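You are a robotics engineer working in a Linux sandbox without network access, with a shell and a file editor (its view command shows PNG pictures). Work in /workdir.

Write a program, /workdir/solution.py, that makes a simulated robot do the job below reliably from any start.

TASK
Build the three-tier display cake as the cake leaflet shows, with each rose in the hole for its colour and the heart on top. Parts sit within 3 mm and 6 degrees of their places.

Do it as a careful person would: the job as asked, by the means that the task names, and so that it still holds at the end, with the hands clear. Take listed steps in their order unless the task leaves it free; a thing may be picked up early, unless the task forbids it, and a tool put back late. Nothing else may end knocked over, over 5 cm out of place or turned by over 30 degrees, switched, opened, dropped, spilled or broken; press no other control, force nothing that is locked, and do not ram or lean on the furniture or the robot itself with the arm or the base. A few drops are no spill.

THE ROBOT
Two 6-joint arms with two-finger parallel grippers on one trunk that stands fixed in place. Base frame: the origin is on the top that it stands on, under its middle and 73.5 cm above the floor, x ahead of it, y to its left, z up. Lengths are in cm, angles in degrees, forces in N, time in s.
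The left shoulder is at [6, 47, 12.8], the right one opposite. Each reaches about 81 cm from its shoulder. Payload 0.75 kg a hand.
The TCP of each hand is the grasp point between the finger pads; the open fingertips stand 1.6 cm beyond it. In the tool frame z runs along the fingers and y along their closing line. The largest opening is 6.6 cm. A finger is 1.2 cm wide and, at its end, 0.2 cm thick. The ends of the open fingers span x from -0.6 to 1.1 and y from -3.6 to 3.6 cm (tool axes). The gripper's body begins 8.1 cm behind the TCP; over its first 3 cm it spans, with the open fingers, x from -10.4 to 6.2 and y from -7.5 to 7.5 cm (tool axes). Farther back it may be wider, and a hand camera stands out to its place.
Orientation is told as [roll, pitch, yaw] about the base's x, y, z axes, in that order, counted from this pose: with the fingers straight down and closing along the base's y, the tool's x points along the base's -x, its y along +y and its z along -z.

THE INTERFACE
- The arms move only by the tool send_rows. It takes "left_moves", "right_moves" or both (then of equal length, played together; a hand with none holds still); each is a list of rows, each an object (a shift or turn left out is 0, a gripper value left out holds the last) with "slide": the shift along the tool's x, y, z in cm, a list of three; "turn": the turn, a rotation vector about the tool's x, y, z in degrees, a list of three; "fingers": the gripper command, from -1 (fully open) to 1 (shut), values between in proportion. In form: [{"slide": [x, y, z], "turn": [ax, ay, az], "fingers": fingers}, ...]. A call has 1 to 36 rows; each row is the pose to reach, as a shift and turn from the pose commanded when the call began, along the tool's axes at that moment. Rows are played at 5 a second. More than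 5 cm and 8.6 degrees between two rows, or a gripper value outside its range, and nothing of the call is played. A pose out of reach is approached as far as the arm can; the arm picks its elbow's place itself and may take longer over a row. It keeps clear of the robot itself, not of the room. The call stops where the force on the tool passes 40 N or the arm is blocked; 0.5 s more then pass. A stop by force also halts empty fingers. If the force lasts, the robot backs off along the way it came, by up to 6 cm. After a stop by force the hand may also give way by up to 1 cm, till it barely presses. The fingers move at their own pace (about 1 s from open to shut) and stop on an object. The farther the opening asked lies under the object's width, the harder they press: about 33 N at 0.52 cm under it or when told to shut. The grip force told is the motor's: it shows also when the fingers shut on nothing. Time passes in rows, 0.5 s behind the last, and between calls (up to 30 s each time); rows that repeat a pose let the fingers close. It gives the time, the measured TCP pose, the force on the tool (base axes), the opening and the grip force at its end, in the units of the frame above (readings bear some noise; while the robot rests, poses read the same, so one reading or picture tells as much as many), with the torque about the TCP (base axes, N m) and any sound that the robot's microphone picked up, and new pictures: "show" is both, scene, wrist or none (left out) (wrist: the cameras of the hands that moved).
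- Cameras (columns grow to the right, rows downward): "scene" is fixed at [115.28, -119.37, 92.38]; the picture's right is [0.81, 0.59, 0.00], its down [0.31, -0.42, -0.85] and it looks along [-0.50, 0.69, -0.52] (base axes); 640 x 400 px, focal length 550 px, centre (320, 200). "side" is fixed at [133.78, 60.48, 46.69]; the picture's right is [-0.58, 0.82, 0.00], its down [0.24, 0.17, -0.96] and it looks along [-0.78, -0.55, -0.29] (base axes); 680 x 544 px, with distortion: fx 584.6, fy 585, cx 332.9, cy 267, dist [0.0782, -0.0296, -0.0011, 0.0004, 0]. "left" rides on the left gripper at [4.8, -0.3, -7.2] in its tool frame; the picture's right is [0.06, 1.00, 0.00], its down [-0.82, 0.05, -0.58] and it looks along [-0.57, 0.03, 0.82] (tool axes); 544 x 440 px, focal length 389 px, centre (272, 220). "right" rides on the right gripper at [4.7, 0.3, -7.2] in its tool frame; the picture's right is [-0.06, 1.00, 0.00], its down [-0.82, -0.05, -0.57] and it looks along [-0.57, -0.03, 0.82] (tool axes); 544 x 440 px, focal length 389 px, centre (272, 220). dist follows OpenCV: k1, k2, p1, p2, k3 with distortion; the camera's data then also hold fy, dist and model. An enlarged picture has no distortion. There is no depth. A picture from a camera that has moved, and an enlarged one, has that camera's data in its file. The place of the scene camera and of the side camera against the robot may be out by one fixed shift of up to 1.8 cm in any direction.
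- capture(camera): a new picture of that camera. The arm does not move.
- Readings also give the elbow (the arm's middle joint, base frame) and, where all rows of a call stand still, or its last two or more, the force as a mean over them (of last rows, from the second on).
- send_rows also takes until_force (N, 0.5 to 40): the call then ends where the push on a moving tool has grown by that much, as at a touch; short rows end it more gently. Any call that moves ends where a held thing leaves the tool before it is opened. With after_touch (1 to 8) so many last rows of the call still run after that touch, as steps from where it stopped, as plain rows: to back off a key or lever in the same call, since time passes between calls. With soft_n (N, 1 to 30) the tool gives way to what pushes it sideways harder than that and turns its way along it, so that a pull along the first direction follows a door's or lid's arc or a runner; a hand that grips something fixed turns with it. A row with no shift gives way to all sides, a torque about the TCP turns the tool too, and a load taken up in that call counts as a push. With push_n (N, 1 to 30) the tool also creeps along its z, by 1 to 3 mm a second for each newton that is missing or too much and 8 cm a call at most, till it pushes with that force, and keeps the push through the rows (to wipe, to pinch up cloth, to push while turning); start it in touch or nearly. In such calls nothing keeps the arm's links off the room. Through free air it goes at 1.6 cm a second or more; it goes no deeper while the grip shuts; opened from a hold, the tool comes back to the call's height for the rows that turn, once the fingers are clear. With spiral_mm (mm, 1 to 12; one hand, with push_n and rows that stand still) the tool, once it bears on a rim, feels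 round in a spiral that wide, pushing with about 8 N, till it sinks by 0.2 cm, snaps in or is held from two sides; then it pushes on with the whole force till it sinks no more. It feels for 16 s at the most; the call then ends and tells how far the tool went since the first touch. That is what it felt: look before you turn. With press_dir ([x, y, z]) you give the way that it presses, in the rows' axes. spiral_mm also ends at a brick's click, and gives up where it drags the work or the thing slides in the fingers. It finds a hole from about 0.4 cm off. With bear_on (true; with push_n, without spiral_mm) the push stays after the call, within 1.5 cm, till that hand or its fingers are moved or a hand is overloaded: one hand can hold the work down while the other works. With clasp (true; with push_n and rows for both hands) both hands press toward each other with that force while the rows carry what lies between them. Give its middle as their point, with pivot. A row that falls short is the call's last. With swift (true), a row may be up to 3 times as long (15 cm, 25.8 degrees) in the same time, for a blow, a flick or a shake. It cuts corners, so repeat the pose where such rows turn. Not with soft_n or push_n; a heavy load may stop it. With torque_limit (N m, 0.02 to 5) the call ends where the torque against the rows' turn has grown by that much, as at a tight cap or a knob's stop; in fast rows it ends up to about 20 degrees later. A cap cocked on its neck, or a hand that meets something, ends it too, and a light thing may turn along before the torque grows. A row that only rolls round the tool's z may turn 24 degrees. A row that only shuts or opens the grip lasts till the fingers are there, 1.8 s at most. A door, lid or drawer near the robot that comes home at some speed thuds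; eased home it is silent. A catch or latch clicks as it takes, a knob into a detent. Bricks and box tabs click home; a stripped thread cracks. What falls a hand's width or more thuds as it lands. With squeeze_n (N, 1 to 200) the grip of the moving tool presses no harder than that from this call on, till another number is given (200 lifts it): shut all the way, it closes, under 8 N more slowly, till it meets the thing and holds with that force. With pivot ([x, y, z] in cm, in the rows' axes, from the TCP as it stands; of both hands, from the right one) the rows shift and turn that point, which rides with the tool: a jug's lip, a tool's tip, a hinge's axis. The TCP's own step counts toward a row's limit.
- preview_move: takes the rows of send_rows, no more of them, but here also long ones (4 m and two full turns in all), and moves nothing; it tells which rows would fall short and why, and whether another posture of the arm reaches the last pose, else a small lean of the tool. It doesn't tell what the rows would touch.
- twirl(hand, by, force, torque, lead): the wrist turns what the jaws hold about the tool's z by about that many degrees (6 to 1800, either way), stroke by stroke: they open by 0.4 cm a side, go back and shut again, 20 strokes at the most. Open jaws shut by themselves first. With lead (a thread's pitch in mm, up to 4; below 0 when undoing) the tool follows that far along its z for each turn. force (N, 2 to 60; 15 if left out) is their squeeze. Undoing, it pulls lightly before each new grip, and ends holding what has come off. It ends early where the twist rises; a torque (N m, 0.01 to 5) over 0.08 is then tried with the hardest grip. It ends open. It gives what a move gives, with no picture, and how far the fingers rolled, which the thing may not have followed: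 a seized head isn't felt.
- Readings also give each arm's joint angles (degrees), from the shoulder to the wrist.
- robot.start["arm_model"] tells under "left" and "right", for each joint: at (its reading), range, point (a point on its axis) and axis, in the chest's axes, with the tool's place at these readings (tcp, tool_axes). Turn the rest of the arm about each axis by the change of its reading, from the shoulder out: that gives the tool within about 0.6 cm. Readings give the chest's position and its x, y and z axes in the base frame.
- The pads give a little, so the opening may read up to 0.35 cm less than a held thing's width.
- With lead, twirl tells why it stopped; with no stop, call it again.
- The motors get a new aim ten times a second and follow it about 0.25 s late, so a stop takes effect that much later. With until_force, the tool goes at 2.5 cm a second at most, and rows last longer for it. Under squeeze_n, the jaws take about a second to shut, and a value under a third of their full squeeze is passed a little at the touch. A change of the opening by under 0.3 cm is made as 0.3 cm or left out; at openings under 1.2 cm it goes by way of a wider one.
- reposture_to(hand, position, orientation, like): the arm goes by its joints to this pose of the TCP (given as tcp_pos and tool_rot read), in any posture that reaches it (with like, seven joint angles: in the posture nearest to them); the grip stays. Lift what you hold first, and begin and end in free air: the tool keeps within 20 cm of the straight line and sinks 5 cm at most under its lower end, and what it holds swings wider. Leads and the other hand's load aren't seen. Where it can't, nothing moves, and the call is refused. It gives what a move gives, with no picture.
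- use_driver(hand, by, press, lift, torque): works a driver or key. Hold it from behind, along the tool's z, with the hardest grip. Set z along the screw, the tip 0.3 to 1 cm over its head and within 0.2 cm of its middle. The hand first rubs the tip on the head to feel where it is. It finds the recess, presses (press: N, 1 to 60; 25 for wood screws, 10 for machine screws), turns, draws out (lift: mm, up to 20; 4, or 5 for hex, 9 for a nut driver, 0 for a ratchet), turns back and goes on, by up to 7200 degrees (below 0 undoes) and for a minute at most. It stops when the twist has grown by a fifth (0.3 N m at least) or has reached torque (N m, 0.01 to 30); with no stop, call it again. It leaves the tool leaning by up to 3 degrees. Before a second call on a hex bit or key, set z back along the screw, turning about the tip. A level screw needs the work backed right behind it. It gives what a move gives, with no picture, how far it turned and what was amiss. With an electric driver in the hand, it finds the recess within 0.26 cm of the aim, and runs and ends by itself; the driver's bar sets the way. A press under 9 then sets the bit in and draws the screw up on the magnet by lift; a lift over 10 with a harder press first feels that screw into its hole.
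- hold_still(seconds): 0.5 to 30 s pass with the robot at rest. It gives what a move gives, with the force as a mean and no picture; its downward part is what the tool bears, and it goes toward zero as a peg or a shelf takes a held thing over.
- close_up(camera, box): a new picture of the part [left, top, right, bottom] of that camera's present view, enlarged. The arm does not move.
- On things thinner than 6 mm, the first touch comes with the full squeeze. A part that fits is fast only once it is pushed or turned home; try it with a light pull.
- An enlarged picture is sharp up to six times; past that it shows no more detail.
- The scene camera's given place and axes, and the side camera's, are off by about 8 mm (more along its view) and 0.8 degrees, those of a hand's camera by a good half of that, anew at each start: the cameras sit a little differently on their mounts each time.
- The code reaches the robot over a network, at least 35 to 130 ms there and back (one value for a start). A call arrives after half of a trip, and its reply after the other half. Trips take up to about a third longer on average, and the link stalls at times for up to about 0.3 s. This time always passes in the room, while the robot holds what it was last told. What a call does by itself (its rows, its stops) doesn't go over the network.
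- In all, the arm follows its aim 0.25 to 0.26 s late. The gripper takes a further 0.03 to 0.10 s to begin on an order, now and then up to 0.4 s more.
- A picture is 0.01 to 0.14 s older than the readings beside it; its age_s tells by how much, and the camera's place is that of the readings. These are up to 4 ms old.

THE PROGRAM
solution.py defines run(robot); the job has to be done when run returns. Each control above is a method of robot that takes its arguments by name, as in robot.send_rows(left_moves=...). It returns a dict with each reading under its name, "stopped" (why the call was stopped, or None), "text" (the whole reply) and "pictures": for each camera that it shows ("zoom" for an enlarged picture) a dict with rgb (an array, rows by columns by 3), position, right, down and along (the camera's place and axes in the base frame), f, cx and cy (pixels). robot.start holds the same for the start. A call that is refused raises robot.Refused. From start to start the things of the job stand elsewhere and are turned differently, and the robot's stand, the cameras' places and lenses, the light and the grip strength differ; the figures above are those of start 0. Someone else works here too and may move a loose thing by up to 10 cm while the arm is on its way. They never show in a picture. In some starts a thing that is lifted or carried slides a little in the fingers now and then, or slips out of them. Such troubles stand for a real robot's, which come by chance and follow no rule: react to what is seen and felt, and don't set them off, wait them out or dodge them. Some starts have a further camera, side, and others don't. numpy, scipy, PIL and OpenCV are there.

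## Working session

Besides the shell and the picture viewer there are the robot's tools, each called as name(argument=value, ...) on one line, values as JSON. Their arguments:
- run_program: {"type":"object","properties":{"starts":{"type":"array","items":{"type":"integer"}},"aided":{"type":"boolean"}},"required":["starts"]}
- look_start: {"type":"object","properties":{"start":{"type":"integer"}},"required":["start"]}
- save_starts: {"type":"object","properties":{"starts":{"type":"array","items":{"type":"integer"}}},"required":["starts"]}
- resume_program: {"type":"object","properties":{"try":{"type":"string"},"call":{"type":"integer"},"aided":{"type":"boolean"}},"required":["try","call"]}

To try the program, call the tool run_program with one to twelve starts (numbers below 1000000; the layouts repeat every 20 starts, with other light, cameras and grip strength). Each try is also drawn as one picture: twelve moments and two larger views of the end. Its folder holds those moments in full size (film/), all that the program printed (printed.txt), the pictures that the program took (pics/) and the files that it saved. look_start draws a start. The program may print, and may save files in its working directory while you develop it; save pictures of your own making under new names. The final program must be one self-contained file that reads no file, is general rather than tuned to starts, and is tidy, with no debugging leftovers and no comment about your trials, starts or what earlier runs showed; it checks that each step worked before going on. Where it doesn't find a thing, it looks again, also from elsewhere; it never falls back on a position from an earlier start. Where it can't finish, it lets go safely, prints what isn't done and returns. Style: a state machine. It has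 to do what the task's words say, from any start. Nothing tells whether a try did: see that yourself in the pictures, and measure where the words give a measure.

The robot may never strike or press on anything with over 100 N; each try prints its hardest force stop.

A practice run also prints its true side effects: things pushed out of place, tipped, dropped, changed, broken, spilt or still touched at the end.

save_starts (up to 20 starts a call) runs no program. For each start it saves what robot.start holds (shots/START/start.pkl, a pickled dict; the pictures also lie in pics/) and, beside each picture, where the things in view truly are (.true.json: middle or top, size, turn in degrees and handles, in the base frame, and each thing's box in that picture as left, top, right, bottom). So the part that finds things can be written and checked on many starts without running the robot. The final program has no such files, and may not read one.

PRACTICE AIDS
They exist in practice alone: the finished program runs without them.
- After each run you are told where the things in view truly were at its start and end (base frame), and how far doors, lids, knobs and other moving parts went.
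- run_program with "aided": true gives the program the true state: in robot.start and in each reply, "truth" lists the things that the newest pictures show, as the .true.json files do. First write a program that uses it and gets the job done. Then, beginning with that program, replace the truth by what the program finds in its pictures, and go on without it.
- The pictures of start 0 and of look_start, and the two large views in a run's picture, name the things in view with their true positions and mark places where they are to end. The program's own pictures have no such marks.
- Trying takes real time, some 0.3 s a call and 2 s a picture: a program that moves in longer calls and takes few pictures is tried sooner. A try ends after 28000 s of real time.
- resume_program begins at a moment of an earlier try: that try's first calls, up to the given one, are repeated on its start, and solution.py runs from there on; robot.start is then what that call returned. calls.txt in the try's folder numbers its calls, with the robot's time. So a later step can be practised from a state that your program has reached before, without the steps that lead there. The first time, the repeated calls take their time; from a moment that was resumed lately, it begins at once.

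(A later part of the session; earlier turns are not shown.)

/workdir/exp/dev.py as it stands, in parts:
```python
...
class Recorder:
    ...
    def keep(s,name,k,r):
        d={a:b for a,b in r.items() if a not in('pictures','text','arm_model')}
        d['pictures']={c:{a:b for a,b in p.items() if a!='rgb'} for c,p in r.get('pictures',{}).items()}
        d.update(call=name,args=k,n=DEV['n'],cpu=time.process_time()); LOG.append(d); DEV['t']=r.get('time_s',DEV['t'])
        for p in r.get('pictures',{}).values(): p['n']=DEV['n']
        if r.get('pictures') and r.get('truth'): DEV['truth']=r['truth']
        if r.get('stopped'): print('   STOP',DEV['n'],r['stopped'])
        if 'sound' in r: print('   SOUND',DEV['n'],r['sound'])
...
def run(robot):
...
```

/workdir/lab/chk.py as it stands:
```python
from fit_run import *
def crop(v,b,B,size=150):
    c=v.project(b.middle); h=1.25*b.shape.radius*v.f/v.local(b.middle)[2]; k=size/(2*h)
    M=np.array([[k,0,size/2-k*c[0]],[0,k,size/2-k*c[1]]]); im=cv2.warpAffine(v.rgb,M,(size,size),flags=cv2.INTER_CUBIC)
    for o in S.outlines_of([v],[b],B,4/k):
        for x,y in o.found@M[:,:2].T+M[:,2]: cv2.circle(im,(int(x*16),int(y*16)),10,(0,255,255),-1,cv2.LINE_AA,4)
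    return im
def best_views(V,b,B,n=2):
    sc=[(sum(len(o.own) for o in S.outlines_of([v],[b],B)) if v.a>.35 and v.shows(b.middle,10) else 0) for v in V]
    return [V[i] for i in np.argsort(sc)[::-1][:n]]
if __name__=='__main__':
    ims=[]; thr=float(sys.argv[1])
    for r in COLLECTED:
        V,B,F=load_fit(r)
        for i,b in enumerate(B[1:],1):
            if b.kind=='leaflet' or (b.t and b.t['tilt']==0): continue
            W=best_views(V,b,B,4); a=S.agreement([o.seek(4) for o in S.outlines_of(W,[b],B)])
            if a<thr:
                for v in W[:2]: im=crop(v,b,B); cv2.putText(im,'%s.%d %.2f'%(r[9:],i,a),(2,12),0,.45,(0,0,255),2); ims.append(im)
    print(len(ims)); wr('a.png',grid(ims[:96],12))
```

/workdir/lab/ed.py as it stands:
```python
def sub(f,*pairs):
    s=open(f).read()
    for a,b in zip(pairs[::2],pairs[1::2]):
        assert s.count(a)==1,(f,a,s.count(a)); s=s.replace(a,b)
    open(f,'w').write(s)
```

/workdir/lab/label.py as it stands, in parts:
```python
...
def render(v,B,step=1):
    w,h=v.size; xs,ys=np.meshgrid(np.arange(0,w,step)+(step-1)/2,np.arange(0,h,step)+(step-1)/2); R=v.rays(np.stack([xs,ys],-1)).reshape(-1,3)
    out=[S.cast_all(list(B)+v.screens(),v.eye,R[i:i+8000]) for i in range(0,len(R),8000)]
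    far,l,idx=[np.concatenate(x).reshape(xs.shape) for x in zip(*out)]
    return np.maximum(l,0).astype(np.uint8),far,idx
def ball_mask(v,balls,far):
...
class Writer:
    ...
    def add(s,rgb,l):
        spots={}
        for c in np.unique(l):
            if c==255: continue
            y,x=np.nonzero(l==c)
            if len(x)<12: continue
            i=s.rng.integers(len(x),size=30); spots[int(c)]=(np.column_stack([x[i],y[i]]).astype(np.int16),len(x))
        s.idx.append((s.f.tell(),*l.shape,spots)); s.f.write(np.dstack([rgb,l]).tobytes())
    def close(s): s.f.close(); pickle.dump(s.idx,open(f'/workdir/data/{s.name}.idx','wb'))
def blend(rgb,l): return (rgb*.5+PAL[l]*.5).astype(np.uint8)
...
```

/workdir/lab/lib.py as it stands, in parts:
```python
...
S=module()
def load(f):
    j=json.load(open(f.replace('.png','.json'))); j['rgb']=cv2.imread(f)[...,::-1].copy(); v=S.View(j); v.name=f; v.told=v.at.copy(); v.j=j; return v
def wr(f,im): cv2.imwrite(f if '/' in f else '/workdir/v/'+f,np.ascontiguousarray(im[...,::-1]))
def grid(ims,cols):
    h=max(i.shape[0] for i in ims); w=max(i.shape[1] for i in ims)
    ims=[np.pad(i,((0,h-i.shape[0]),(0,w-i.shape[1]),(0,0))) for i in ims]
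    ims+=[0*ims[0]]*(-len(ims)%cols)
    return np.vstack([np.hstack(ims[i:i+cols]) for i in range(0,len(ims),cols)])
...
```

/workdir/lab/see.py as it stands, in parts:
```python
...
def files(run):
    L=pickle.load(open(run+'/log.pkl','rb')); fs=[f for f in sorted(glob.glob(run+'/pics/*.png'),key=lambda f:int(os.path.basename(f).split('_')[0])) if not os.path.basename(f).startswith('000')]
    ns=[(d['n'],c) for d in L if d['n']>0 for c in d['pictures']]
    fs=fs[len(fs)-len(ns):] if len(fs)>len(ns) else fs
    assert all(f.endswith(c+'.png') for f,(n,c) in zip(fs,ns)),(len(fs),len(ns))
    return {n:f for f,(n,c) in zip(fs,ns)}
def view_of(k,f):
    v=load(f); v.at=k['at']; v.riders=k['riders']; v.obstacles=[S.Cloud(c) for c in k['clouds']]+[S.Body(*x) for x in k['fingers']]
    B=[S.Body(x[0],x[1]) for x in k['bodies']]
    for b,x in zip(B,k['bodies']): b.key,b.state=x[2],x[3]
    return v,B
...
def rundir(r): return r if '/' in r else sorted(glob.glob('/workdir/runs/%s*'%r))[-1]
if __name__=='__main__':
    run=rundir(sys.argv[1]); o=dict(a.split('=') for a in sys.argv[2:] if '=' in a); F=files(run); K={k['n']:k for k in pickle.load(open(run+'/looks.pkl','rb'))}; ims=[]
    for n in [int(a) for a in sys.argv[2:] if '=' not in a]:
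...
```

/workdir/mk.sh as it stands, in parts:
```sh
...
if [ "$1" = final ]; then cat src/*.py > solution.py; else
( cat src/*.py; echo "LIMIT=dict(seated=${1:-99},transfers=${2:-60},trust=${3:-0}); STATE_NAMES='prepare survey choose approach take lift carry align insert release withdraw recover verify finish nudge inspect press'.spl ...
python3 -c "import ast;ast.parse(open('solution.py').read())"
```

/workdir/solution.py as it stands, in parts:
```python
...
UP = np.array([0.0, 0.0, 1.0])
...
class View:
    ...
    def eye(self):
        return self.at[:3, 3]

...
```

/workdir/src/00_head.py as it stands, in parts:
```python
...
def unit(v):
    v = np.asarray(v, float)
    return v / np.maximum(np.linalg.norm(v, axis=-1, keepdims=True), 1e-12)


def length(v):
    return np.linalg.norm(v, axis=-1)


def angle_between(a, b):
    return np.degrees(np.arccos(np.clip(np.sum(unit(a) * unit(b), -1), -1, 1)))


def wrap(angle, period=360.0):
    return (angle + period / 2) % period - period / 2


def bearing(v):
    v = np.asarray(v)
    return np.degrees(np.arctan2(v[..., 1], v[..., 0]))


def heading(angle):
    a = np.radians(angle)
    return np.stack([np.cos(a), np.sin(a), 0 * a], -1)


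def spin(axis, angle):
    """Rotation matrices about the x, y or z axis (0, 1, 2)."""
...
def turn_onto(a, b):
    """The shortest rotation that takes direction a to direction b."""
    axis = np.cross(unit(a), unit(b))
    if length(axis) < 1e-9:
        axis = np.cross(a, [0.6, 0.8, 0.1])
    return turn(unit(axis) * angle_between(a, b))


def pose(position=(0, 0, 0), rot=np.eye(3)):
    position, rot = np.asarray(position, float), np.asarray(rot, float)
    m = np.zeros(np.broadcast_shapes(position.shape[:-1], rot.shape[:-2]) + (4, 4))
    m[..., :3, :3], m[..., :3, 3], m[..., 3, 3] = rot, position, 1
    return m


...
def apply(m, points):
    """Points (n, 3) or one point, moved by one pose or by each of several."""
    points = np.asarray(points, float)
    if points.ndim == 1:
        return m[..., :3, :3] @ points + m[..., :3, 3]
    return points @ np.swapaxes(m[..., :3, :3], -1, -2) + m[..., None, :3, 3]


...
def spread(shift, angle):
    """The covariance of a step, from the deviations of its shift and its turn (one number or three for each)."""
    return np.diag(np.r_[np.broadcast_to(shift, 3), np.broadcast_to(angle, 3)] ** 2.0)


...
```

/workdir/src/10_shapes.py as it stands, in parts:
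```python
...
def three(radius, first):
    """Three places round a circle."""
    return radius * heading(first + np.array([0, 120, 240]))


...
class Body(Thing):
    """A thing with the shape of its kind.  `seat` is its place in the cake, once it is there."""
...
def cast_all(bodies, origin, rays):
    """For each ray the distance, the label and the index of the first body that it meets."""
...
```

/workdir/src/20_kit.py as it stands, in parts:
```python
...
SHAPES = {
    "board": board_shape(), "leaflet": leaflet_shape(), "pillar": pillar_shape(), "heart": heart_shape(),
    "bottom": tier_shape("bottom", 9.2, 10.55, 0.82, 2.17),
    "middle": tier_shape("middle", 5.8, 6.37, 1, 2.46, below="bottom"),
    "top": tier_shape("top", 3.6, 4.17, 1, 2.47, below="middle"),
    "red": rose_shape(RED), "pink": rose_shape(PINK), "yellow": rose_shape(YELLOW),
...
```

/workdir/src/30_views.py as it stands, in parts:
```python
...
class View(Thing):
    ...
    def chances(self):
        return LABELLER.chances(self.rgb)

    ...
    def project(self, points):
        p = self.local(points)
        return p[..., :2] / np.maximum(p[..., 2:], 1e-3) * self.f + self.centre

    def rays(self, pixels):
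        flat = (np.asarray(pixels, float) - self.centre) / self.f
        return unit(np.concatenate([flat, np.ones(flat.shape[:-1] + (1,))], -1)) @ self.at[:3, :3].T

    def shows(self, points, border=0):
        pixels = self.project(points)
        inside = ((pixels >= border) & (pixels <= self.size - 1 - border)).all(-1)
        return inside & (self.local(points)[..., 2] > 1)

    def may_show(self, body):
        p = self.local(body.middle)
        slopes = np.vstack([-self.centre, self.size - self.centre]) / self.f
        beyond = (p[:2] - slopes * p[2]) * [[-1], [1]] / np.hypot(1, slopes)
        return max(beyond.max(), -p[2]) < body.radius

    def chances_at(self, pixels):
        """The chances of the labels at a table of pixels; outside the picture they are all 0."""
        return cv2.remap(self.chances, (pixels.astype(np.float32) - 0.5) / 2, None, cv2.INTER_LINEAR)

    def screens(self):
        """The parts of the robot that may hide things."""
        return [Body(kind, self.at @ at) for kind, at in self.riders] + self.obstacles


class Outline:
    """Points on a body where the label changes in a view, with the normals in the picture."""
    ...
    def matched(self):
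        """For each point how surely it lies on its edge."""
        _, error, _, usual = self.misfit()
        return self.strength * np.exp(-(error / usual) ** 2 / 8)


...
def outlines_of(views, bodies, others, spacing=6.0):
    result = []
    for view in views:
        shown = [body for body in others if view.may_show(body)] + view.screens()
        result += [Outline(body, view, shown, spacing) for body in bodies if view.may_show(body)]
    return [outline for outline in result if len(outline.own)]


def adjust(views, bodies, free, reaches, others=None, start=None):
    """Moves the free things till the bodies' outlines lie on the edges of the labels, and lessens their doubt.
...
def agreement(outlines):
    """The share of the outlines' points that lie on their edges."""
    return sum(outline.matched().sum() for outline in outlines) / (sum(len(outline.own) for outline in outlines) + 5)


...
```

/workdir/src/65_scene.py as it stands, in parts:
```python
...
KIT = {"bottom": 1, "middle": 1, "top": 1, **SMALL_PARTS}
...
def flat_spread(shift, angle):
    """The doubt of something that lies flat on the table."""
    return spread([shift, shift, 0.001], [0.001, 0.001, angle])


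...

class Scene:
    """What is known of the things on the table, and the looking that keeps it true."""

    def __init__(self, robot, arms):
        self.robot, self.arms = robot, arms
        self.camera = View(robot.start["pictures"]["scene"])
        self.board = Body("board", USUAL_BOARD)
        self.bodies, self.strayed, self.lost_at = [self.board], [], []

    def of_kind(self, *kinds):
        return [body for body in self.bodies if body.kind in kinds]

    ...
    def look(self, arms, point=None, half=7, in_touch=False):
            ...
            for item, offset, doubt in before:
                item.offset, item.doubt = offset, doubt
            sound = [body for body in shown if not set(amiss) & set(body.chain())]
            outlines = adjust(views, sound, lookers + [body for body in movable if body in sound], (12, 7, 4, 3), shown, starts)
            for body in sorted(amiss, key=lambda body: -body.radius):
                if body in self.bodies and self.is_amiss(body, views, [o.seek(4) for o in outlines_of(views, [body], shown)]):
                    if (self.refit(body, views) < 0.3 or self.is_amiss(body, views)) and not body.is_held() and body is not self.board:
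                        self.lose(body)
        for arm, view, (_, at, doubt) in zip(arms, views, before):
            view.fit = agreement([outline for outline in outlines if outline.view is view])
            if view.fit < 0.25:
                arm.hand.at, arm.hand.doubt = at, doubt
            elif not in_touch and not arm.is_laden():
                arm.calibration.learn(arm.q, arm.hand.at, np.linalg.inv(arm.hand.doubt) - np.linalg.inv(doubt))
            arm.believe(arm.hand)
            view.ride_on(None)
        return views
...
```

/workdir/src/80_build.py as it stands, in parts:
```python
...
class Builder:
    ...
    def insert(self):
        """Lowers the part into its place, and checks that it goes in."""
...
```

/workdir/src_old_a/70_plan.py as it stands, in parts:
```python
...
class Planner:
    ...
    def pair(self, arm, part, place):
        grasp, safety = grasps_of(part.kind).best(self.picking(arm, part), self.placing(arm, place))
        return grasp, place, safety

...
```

View /workdir/v/a.png

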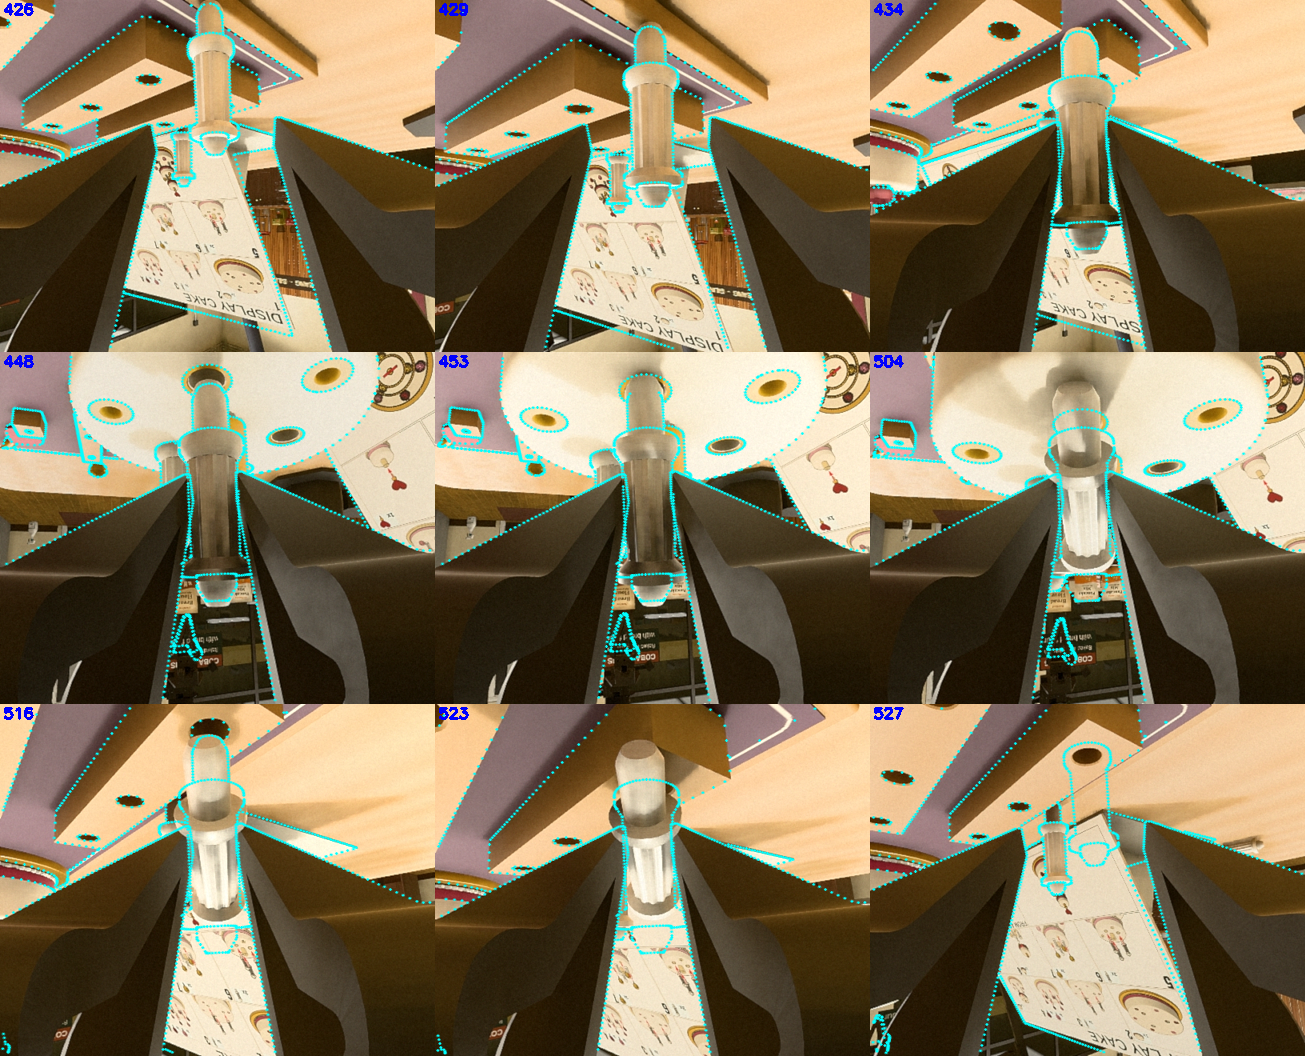

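```bash
cd /workdir && cat src/40_search.py; cat lab/fix1.py | cut -c1-220 | head -30; cat lab/runs.py | cut -c1-200 | head -30; cat lab/data.py | head -12 | cut -c1-200
```

```text
# ---------------------------------------------------------------------------------------------- finding things

def evenly_round(count):
    """Directions spread evenly over the sphere."""
    z = 1 - (2 * np.arange(count) + 1) / count
    return heading(137.5 * np.arange(count)) * np.sqrt(1 - z * z)[:, None] + z[:, None] * UP


SIGHT_LINES = evenly_round(120)
INNER_PROBES, OUTER_PROBES = 30, 14
SEARCH_AREA = np.array([(15, -60, 0.2), (80, 60, 26)])


@functools.cache
def probes_of(kind):
    """For each line of sight some points on the shape with their labels, then some points just beside it."""
    shape, random, size = SHAPES[kind], np.random.default_rng(0), 56
    across = np.linspace(-1.25, 1.25, size) * shape.radius
    grid = np.stack([*np.meshgrid(across, across), np.zeros((size, size))], -1).reshape(-1, 3)
    points, labels = [], []
    for sight in SIGHT_LINES:
        eye, plane = shape.middle + 60 * sight, shape.middle + grid @ turn_onto(UP, sight).T
        rays = unit(plane - eye)
        far, label = shape.cast(eye, rays)
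        hits = np.flatnonzero(label >= 0)
        odds = np.bincount(label[hits])[label[hits]] ** -0.6
        inner = random.choice(hits, INNER_PROBES, replace=False, p=odds / odds.sum())
        beside = cv2.distanceTransform((label < 0).reshape(size, size).astype(np.uint8), cv2.DIST_L2, 3).ravel()
        outer = random.choice(np.flatnonzero((beside > 1.5) & (beside < 4)), OUTER_PROBES, replace=False)
        points.append(np.vstack([eye + rays[inner] * far[inner, None], plane[outer]]))
        labels.append(label[inner])
    return np.array(points, np.float32), np.array(labels)


class Evidence:
    """What a view shows beyond the bodies that are known."""

    def __init__(self, view, bodies):
        self.view, self.shape = view, view.chances.shape[:2]
        self.rays = view.rays(np.indices(self.shape)[::-1].reshape(2, -1).T * 2 + 0.5)
        self.far, self.loose = np.full(len(self.rays), np.inf), view.chances.reshape(-1, LABEL_COUNT).copy()
        for body in view.screens() + list(bodies):
            self.explain(body)

    def explain(self, body):
        if self.view.may_show(body):
            far = body.cast(self.view.eye, self.rays)[0]
            self.far = np.minimum(self.far, far)
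            covered = cv2.dilate(np.isfinite(far).reshape(self.shape).astype(np.uint8), np.ones((5, 5)))
            self.loose[np.ix_(np.flatnonzero(covered), body.labels)] = 0

    def choose(self, kind):
        """Prepares what each pixel says for and against a thing of this kind."""
        labels = np.arange(LABEL_COUNT)
        own = np.isin(labels, SHAPES[kind].labels)
        self.support = self.loose @ own.astype(np.float32)
        chances = self.view.chances.reshape(-1, LABEL_COUNT)
        self.against = chances @ (~own & ((labels < PILLAR) | (labels == LEAFLET))).astype(np.float32)
        self.against += 0.3 * chances @ (~own & (labels >= PILLAR) & (labels < FINGER)).astype(np.float32)

    def cells(self, points):
        """The cells that show points, and whether the points can be seen there."""
        column, row = np.moveaxis((self.view.project(points) + 0.5) // 2, -1, 0)
        inside = (column >= 0) & (column < self.shape[1]) & (row >= 0) & (row < self.shape[0])
        cells = np.where(inside, row * self.shape[1] + column, 0).astype(int)
        return cells, inside & (length(points - self.view.eye) < self.far[cells] + 0.3)

    def votes(self, points):
        cells, seen = self.cells(points)
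        return seen * (self.support[cells] - self.against[cells])

    def scores(self, kind, poses):
        """How well a thing at each of the poses fits the view (up to 1), and the share of it that is in sight."""
        points, labels = probes_of(kind)
        sight = ((apply(inverse(poses), self.view.eye) - SHAPES[kind].middle) @ SIGHT_LINES.T).argmax(1)
        cells, seen = self.cells(apply(poses, points[sight]))
        inner, outer, n = cells[:, :INNER_PROBES], cells[:, INNER_PROBES:], INNER_PROBES
        fit = (self.support[inner] + self.loose[inner, labels[sight]]) / 2 - self.against[inner]
        telling = np.minimum(self.support[inner] + self.against[inner], 1)
        excess = (seen[:, n:] * self.support[outer]).mean(1)
        return (seen[:, :n] * fit).mean(1) - 0.5 * excess, (seen[:, :n] * telling).mean(1)


class Search:
    """Looks through views for things that the known bodies don't explain."""

    def __init__(self, views, bodies):
        self.views, self.bodies = views, list(bodies)
        self.evidence = [Evidence(view, bodies) for view in views]
        self.random = np.random.default_rng(len(bodies))

    def scores(self, kind, poses):
        return np.sum([evidence.scores(kind, poses) for evidence in self.evidence], 0)

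    def seeds(self, kind, area):
        """A few points on which the views agree that they belong to such a thing."""
        points = [np.zeros((0, 3))]
        for evidence in self.evidence:
            cells = np.flatnonzero(evidence.support > 0.6)
            rays = evidence.rays[self.random.choice(cells, min(len(cells), 150), replace=False)]
            along = evidence.view.eye + rays[:, None] * np.arange(5, 220, 0.5)[:, None]
            points.append(along[((along > area[0]) & (along < area[1])).all(2)])
        points = np.vstack(points)
        votes = sum(evidence.votes(points) for evidence in self.evidence) - 0.01 * points[:, 2]
        for _ in range(4):
            if len(points) and votes.max() > 0.5:
                seed = points[votes.argmax()]
                votes[length(points - seed) < 0.7 * SHAPES[kind].radius] = 0
                yield seed

    def best_pose(self, kind, seed):
        """The pose through a point that fits best, by a random search that narrows."""
        random, shape, count = self.random, SHAPES[kind], 900
        tilts = np.choose(random.integers(4, size=count), [0, 90, *np.degrees(np.arccos(random.uniform(-1, 1, (2, count))))])
        tilts = tilts if kind in SMALL_PARTS else np.abs(random.normal(0, 7, count))
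        rot = spin(2, random.uniform(0, 360, count)) @ spin(1, tilts) @ spin(2, random.uniform(0, 360, count))
        anchors = random.choice(probes_of(kind)[0][:, :INNER_PROBES].reshape(-1, 3), count)
        poses = pose(seed, rot) @ pose(-anchors)
        for size in (1, 0.8, 0.6, 0.45, 0.3, 0.2, 0.12, 0):
            score = self.scores(kind, poses)[0] - np.maximum(-0.2 - apply(poses, shape.corners[::5])[..., 2].min(1), 0)
            best = poses[np.argsort(-score)[:20]]
            steps = random.normal(0, size * np.r_[[0.13 * shape.radius] * 3, [14 if kind in SMALL_PARTS else 4] * 2, 20], (240, 6))
            moves = pose(shape.middle + steps[:, :3], turn(steps[:, 3:])) @ pose(-shape.middle)
            poses = np.vstack([best, np.tile(best, (12, 1, 1)) @ moves])
        return poses[0]

    def refine(self, kind, at):
        """The body near a pose, fitted to the edges.  A tier is tried at several turns."""
        trials = []
        for angle in (0,) if kind in SMALL_PARTS else range(0, 120, 20):
            body = Body(kind, at @ pose(rot=spin(2, angle)), spread(1.5, 25))
            outlines = adjust(self.views, [body], [body], (14, 9, 6, 4), self.bodies)
            trials.append((agreement(outlines), len(trials), body))
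        return max(trials)[2]

    def find(self, kind, area=SEARCH_AREA):
        """The likeliest further thing of a kind, or None."""
        for evidence in self.evidence:
            evidence.choose(kind)
        poses = np.array([self.best_pose(kind, seed) for seed in self.seeds(kind, area)])
        if not len(poses):
            return None
        for at in poses[np.argsort(-self.scores(kind, poses)[0])[:2]]:
            body = self.refine(kind, at)
            score, sight = self.scores(kind, body.at[None])[:, 0]
            if score > max(0.9, 0.4 * sight):
                self.bodies.append(body)
                for evidence in self.evidence:
                    evidence.explain(body)
                return body
        return None
from chk import *
seek=S.Outline.seek
def use_raw(on): S.Outline.seek=raw_edges if on else seek
if __name__=='__main__':
  use_raw(1); ims=[]
  for r in COLLECTED:
    V,B,F=load_fit(r)
    for i,b in enumerate(B[1:],1):
        if b.kind=='pillar' and b.t and b.t['tilt']>40:
            W=best_views(V,b,B,8); res=[]; old=b.at; c=np.array(b.t['centre']); az=S.bearing(b.axis)
            for d in np.arange(0,360,30) if r=='009_start1' else (0,180):
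                b.at=S.pose(c,S.spin(2,az+d)@S.spin(1,b.t['tilt']))@S.pose([0,0,-3.25]); b.doubt=S.spread(.07,[3,3,8]); O=S.adjust(W,[b],[b],(7,4,3),B); res.append((S.agreement(O),d,b.at))
            a,d,b.at=max(res,key=lambda x:x[0]); print(r,i,b.t['tilt'],b.t['yaw'],round(S.bearing(b.axis)),d,[round(float(x[0]),2) for x in res][:2])
            F['bodies'][i]=(b.kind,b.at,b.t)
            if d: ims+=[crop(v,b,B) for v in W[:2]]
    pickle.dump(F,open(f'/workdir/lab/fits/{r}.pkl','wb'))
  wr('a.png',grid(ims,10))
from data import *
def read_pose(d,side): return S.pose(d[side+'_tcp_pos'],S.Rotation.from_euler('xyz',d[side+'_tool_rot'],degrees=True).as_matrix()@S.FINGERS_DOWN)
def views_of(run,pick=None):
    """All pictures of a run with the readings beside them."""
    run=run if run.startswith('/') else '/workdir/runs/'+run
    L=pickle.load(open(run+'/log.pkl','rb')); V=[]; files={}
    for f in sorted(glob.glob(run+'/pics/*.png'),key=lambda f:int(os.path.basename(f).split('_')[0])): files.setdefault(f.split('_')[-1][:-4],[]).append(f)
    if L[0].get('call')!='start':
        for c in('left','right','scene','side'): files[c]=files.get(c,[None])[1:]
    last=None; fixed={}; tr=None
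    for i,d in enumerate(L):
        if 'left_tcp_pos' in d: last=d
        tr=d.get('truth',tr)
        for c,p in d['pictures'].items():
            if not files.get(c): continue
            f=files[c].pop(0)
            cam=c
            if c=='zoom': cam=d.get('args',{}).get('camera','scene')
            if pick and not pick(f,cam): continue
            v=load(f)
            if S.length(v.eye-p['position'])>.05: print('mismatch',f); continue
            v.at=S.pose(p['position'],S.Rotation.from_matrix(np.column_stack([p['right'],p['down'],p['along']])).as_matrix()); v.told=v.at.copy()
            v.cam=cam; v.zoom=c=='zoom'; v.i=i; v.truth=tr; v.reading=last; v.distorted='dist' in p and np.any(p['dist'])
            if cam in('left','right'):
                v.tool=read_pose(last,cam); v.opening=last[cam+'_gripper_width']; v.q=S.joints_for(S.SHOULDERS[cam],v.tool); v.mount=S.inverse(v.tool)@v.told
            V.append(v)
    return V
def finger_bodies(K,w): return [body(K,'finger+',S.pose([0,w/2,0])),body(K,'finger-',S.pose([0,-w/2,0]))]
COLLECTED=sorted(os.path.basename(r) for r in glob.glob('/workdir/runs/0[01][901]_start*') if os.path.basename(r)[:3] in('009','010','011'))
from lib import *
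import kit
def truth(s):
    al={}
    for f in sorted(glob.glob(f'/workdir/shots/{s%20}/pics/*.true.json')):
        for t in json.load(open(f))['things']: al[(t['name'],tuple(t['centre']))]=t
    return list(al.values())
KIND={'bottom tier':'bottom','middle tier':'middle','pillar':'pillar','red rose':'red','pink rose':'pink','yellow rose':'yellow'}
MID=dict(bottom=2.9,middle=3.7,pillar=3.25,red=1.85,pink=1.85,yellow=1.85)
def body(K,k,T): b=S.Body(k,T); b.shape=K[k]; return b
def from_truth(K,t):
    k=KIND[t['name']]; R=S.spin(2,t['yaw']-90) if k in('bottom','middle') else np.eye(3)
```

```bash
cd /workdir && python3 - <<'E'
import sys; sys.path.insert(0,'lab')
from ed import sub
sub('src/65_scene.py',
'''class Scene:
''','''def turn_by_feet(tier, views, others):
    """The turn about its axis that puts a tier's feet where the views show feet; 0 unless that is clear."""
    angles = np.arange(0, 360, 5)
    ring = apply(tier.at, three(length(tier.shape.drums[-1, :2]), 180)[0] @ np.swapaxes(spin(2, angles), 1, 2) + 0.3 * UP)
    votes = np.zeros(len(angles))
    for view in views:
        toward = unit((view.eye - tier.middle) * [1, 1, 0])
        front = spin(2, np.array([-40, -15, 15, 40])) @ toward * 0.9
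        points = (ring[:, None] + front).reshape(-1, 3)
        pixels = view.project(points)
        far, label, _ = cast_all([other for other in others if view.may_show(other)] + view.screens(), view.eye, view.rays(pixels))
        seen = view.shows(points) & ((far > length(points - view.eye)) | (label == FOOT))
        votes += (seen * (view.chances_at(pixels[None])[0, :, FOOT] - 0.25)).reshape(len(angles), -1).mean(1)
    votes = votes.reshape(3, -1).sum(0)
    return angles[votes.argmax()] if votes.max() > max(votes[0], 0) + 0.25 else 0


class Scene:
''',
'''        for arm, view, (_, at, doubt) in zip(arms, views, before):''','''        for tier in set(self.of_kind("top")) & set(shown):
            if not tier.seat and (angle := turn_by_feet(tier, views, self.bodies)):
                tier.at, tier.doubt = tier.at @ pose(rot=spin(2, wrap(angle, 120))), spread(0.1, [1, 1, 5])
                adjust(views, [tier], [tier], (6, 4, 3), shown)
        for arm, view, (_, at, doubt) in zip(arms, views, before):''')
sub('exp/dev.py',"d.update(call=name,args=k,n=DEV['n'],cpu=time.process_time())","d.update(call=name,args=k,n=DEV['n'],cpu=time.process_time(),wall=time.time())")
E
cat > lab/l2.py <<'E'
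"""labels the pictures of state-machine runs: l2.py name run ...   (aided runs: the truth corrects beliefs)"""
from see import *
from label import render,ball_mask,Writer,blend
KIND={'bottom tier':'bottom','middle tier':'middle','pillar':'pillar','red rose':'red','pink rose':'pink','yellow rose':'yellow'}
MID=dict(bottom=2.9,middle=3.7,pillar=3.25,red=1.85,pink=1.85,yellow=1.85)
seek=S.Outline.seek
def use_raw(on): S.Outline.seek=raw_edges if on else seek
def centre(b): return S.apply(b.at,[0,0,MID[b.kind]])
def placed(b,c,axis): R=S.turn_onto(b.axis,axis)@b.at[:3,:3]; return S.pose(c-R[:,2]*MID[b.kind],R)
def with_tilt(axis,tilt,closing=None):
    """axes with the true tilt, nearest first"""
    A=S.heading(np.arange(0,360,2.))*np.sin(np.radians(tilt))+np.cos(np.radians(tilt))*S.UP
    return A[np.argmin(S.angle_between(A,axis))]
def raw_ag(V,b,B): return S.agreement([o.seek(3) for o in S.outlines_of(V,[b],B)])
def process(run,Wt,ims,keep=1.):
    F=files(run); K=pickle.load(open(run+'/looks.pkl','rb')); L={d['n']:d for d in pickle.load(open(run+'/log.pkl','rb'))}; rng=np.random.default_rng(0); use_raw(1)
    d=[(x[1][:3,3]-L[k['n']]['truth'][0]['centre'])[:2] for k in K for x in k['bodies'] if x[0]=='bottom' and L[k['n']].get('truth') and L[k['n']]['truth'][0]['name']=='bottom tier']
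    G=np.r_[np.median(d,0),0]; groups=[]
    for k in K:
        if groups and k['n']==groups[-1][-1]['n']+1 and groups[-1][-1]['cam']!='zoom': groups[-1].append(k)
        else: groups.append([k])
    known={}; n=0; stats=[]; lastpose={}
    for g in groups:
        k=g[-1]
        if not any(x[0]=='pillar' for x in k['bodies']) or (k['tag'] in('align','insert') and rng.random()>.55*keep) or rng.random()>keep: continue
        V=[view_of(x,F[x['n']])[0] for x in g]; B=view_of(k,F[k['n']])[1]; T={}
        for x in g:
            for t in L[x['n']].get('truth',[]): T[t['name'],tuple(t['centre'])]=t
        T=list(T.values()) if len(T)<=16 else L[k['n']]['truth']; masks=[]; unsure=[]
        for b in B: b.doubt=S.spread(.04,.8 if b.kind in S.SMALL_PARTS else .2); b.t=None
        for kind in MID:
            ts=[t for t in T if KIND[t['name']]==kind]; bs=[b for b in B if b.kind==kind]
            if not ts: continue
            C=np.array([t['centre'] for t in ts])+G; pair={}
            if bs:
                D=S.cdist(C,[centre(b) for b in bs]); pair={i:j for i,j in zip(*S.linear_sum_assignment(np.minimum(D,3))) if D[i,j]<2.5}
            for i,t in enumerate(ts):
                key=kind,tuple(t['centre']),t['tilt'],t['yaw']
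                if i in pair: b=bs[pair[i]]
                else: b=S.Body(kind,S.pose(C[i])); b.state=''; b.doubt=S.spread(.04,.8); B.append(b)
                b.t=t; b.key=key; off=S.length(centre(b)-C[i]); dt=abs(S.angle_between(b.axis,S.UP)-t['tilt'])
                if kind in('bottom','middle'):
                    if off>.15 or dt>1.2 or abs(S.wrap(S.bearing(b.at[:3,0])-t['yaw']+90,120))>1.5:
                        b.at=S.pose(rot=S.spin(2,t['yaw']-90)) if t['tilt']<1 or i not in pair else S.pose(rot=S.spin(2,S.wrap(t['yaw']-90-S.bearing(b.at[:3,0]),120))@b.at[:3,:3])
                        b.at=placed(b,C[i],with_tilt(b.axis,t['tilt'])); b.doubt=S.spread(.06,[.5+.3*t['tilt']]*2+[.5]); unsure+=[b]*(t['tilt']>3 and i not in pair)
                elif key in known: b.at=known[key]
                elif t['tilt'] in(0,180) or (i in pair and off<.6 and dt<(4 if t['tilt']<8 else 10) and b.state!='held'):
                    b.at=placed(b,C[i] if off>.09 else centre(b),with_tilt(b.axis,t['tilt']))
                elif any(v.may_show(b) and v.f/S.length(v.eye-C[i])>8 for v in V) or i not in pair:
                    A=S.heading(np.arange(0,360,3.))*np.sin(np.radians(t['tilt']))+np.cos(np.radians(t['tilt']))*S.UP
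                    if b.state=='held' and i in pair:
                        y=V[0].at[:3,0]; m=np.abs(A@y); A=[with_tilt(b.axis,t['tilt'])]+list(A[(m<=np.roll(m,1))&(m<np.roll(m,-1))])
                        if t['tilt']<2: A=A[:1]
                    else: A=[with_tilt(b.axis,t['tilt'])]+list(A[::int(np.clip(900/max(min(t['tilt'],180-t['tilt']),1),10,60))])
                    res=[]
                    for a in A:
                        b.at=placed(b,C[i],a); b.doubt=S.spread(.05,1.5 if b.state=='held' else 6); at=b.at
                        S.adjust(V,[b],[b],(7,4),B); res.append((raw_ag(V,b,B)-.02*abs(S.angle_between(b.axis,S.UP)-t['tilt'])-.5*S.length(centre(b)-C[i]),len(res),b.at))
                    b.at=max(res)[2]; b.doubt=S.spread(.03,.8)
                    if i not in pair or b.state!='held' and dt>=4: unsure.append(b)
            if kind!='yellow' or len(ts)==3: B=[b for b in B if b.kind!=kind or b.t or len(ts)<S.KIT[kind]]
        near=[b for b in B if b.kind not in('board',) and any(v.may_show(b) for v in V)]
        for b in near:
            if b.kind=='leaflet': b.doubt=S.flat_spread(.3,.5)
            elif not b.t: b.doubt=S.spread(.1,2.5 if b.kind in S.SMALL_PARTS else 1)
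        for v in V: v.doubt=S.spread(.05,.15) if v.f<420 else S.spread(.03,.02)
        O=S.adjust(V,B,V+near,(5,3))
        bad=[]
        for b in near:
            o=[o for o in O if o.body is b]; a=S.agreement(o); cnt=sum(len(x.own) for x in o)
            lim=dict(pillar=.42,heart=.4,top=.3).get(b.kind,.2) if (b in unsure or not b.t) and not(b.state=='seat' and b.kind in S.ROSES) else dict(pillar=.3).get(b.kind,.12) if b.state=='held' else 0
            if b.kind!='leaflet' and (a<lim and (cnt>12 or b in unsure)): bad.append(b)
            elif b.t and b.state!='held' and b in unsure: known[b.key]=b.at
            if b.state=='held': stats.append((b.kind,a,b in bad))
        for v,x in zip(V,g):
            raw=S.agreement([o for o in O if o.view is v])
            if raw<.3 or (x['cam']=='zoom' and k['tag'] in('take','lift','align','insert') and rng.random()<.4): continue
            v.obstacles=[b for b in v.obstacles if b.kind!='arm']; l,far,idx=render(v,B)
            m=ball_mask(v,[[*b.middle,b.shape.radius+.5] for b in bad],np.where(l==S.FINGER,far,far+1.5))
            for c in x['clouds']: m|=ball_mask(v,c+[0,0,0,1.3],far)
            if x['cam']=='zoom':
                for kind,at in x['fingers']: m|=ball_mask(v,[[*S.apply(at,[0,(1 if '+' in kind else -1)*(.1+.25*z),1.2-z]),.9+.4*z] for z in(0,1,2,3.5,5)],far)&((l==S.FINGER)|(cv2.dilate((l==S.FINGER).astype(np.uint8),np.ones((9,9)))>0))&(cv2.erode((l==S.FINGER).astype(np.uint8),np.ones((7,7)))==0)
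            top=[b for b in B if b.kind=='top' and b.state!='seat']
            if top and v.may_show(top[0]):
                feet=[o for o in O if o.body is top[0]]; fm=np.concatenate([o.matched()[(o.inner==S.FOOT)|(o.outer==S.FOOT)] for o in feet]+[[]])
                if len(fm)<8 or fm.mean()<.45: m|=ball_mask(v,[[*S.apply(top[0].at,p+[0,0,.3]),1] for p in 2.9*S.heading(np.arange(0,360,20))],far)&~np.isin(l,(S.ICING,S.TRIM,S.KNOB,S.PLATE,S.FINGER))
            fam=[]
            for kind,count in S.KIT.items():
                if sum(b.kind==kind and b not in bad for b in B)<count and (kind in('yellow','heart','top') or len(T)<16): fam+={'heart':[S.RED,S.HEART,S.PIN],'top':[S.ICING,S.TRIM,S.KNOB,S.PLATE]}.get(kind) or S.SHAPES[kind].labels
            if fam:
                p=cv2.resize(v.chances[...,sorted(set(fam))].sum(2),l.shape[::-1])>.5; p&=~(cv2.dilate(np.isin(l,fam).astype(np.uint8),np.ones((7,7)))>0)&np.isin(l,(S.OTHER,S.MAT,S.RACK,S.LEAFLET))
                ys,xs=np.nonzero(p); d=v.rays(np.column_stack([xs,ys])); q=v.eye+d*((v.eye[2]-2)/np.maximum(-d[:,2],1e-3))[:,None]; p[ys,xs]=(q[:,0]>15)&(q[:,0]<78)&(np.abs(q[:,1])<58)
                p=cv2.morphologyEx(p.astype(np.uint8),cv2.MORPH_OPEN,np.ones((4,4))); m|=cv2.dilate(p,cv2.getStructuringElement(cv2.MORPH_ELLIPSE,(41,41)))>0
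            l[m]=255; Wt.add(v.rgb,l); n+=1
            if rng.random()<SHOW: im=blend(v.rgb,l); e=cv2.morphologyEx(l,cv2.MORPH_GRADIENT,np.ones((2,2)))>0; im=np.where((l==255)[...,None],v.rgb//3,v.rgb); im[e]=(0,255,255); cv2.putText(im,'%s %d'%(run[-7:],x['n']),(3,16),0,.6,(0,0,255),2); ims.append(im[:,:544])
    print(run,n,'pictures; held:',{k:(len(a),round(float(np.median([x[1] for x in a])),2),sum(x[2] for x in a)) for k in S.KIT for a in[[s for s in stats if s[0]==k]] if a},flush=True)
SHOW=.08
if __name__=='__main__':
    import time; Wt=Writer(sys.argv[1]); ims=[]; t=time.time(); o=dict(a.split('=') for a in sys.argv[2:] if '=' in a); SHOW=float(o.get('show',.04))
    for r in sys.argv[2:]:
        if '=' not in r: process(rundir(r),Wt,ims,float(o.get('keep',1)))
    Wt.close(); print(time.time()-t)
    for i in range(0,len(ims),12): wr('%s_%d.png'%(sys.argv[1],i//12),grid(ims[i:i+12],4))
E
python3 lab/l2.py test 016_start9 keep=.15 show=.5
```

```text
/workdir/runs/016_start9 30 pictures; held: {'middle': (1, 0.87, 0), 'pillar': (2, 0.75, 0), 'red': (1, 0.55, 0)}
20.40269422531128
```

```bash
cd /workdir && ls && ls src lab exp data && wc -l src/*.py lab/*.py exp/*.py && ls tries 2>/dev/null | tail -30
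```

```text
ba1.pkl
ba1.py
ba2.pkl
ba2.py
ba3.py
ba4.py
cams.py
data
em1.py
em2.py
exp
lab
mk.sh
mont.py
net
pics
runs
shots
solution.py
src
src_old_a
start0
tab.py
tab2.py
unwarp.py
v
data:
c1a.bin
c1a.idx
c1b.bin
c1b.idx
test.bin
test.idx
v0.bin
v0.idx

exp:
base.py
collect.py
dev.py
e1.py
e2.py
e3.py
e4.py
rec.py
s1.py

lab:
c2.py
calls.py
chk.py
d1.py
data.py
e1.py
e2.py
e3.py
e4.py
ed.py
em3.pkl
em3.py
err.pkl
f1.py
f2.py
f3.py
fing.pkl
fing.py
fit_run.py
fits
fix1.py
fix2.py
g1.pkl
g1.py
g2.py
g3.pkl
g3.py
g4.py
glob_fit.py
kit.json
kit.py
kit_new.json
kit_template.txt
l0.py
l1.py
l2.py
label.py
lib.py
m1.py
n1.py
p1.py
p2.py
p3.py
pack.py
runs.py
see.py
t_mount.py
tr.sh
train.py

src:
00_head.py
10_shapes.py
20_kit.py
25_net.py
30_views.py
40_search.py
50_reach.py
55_calibration.py
60_arm.py
65_scene.py
70_plan.py
80_build.py
99_weights.py
   136 src/00_head.py
   222 src/10_shapes.py
    95 src/20_kit.py
    44 src/25_net.py
   202 src/30_views.py
   152 src/40_search.py
   116 src/50_reach.py
    56 src/55_calibration.py
   204 src/60_arm.py
   224 src/65_scene.py
   341 src/70_plan.py
   331 src/80_build.py
  1631 src/99_weights.py
    16 lab/c2.py
    10 lab/calls.py
    20 lab/chk.py
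    33 lab/d1.py
    14 lab/data.py
    13 lab/e1.py
    21 lab/e2.py
    21 lab/e3.py
    20 lab/e4.py
     5 lab/ed.py
    21 lab/em3.py
    17 lab/f1.py
    20 lab/f2.py
    20 lab/f3.py
    64 lab/fing.py
    98 lab/fit_run.py
    17 lab/fix1.py
    22 lab/fix2.py
    25 lab/g1.py
     9 lab/g2.py
    34 lab/g3.py
    21 lab/g4.py
    54 lab/glob_fit.py
    11 lab/kit.py
    24 lab/l0.py
    36 lab/l1.py
   103 lab/l2.py
    32 lab/label.py
    45 lab/lib.py
    14 lab/m1.py
     8 lab/n1.py
    25 lab/p1.py
    13 lab/p2.py
    11 lab/p3.py
     8 lab/pack.py
    29 lab/runs.py
    29 lab/see.py
    11 lab/t_mount.py
   110 lab/train.py
    78 exp/base.py
    54 exp/collect.py
   102 exp/dev.py
    17 exp/e1.py
    27 exp/e2.py
    18 exp/e3.py
    29 exp/e4.py
    14 exp/rec.py
    25 exp/s1.py
  5222 total
```

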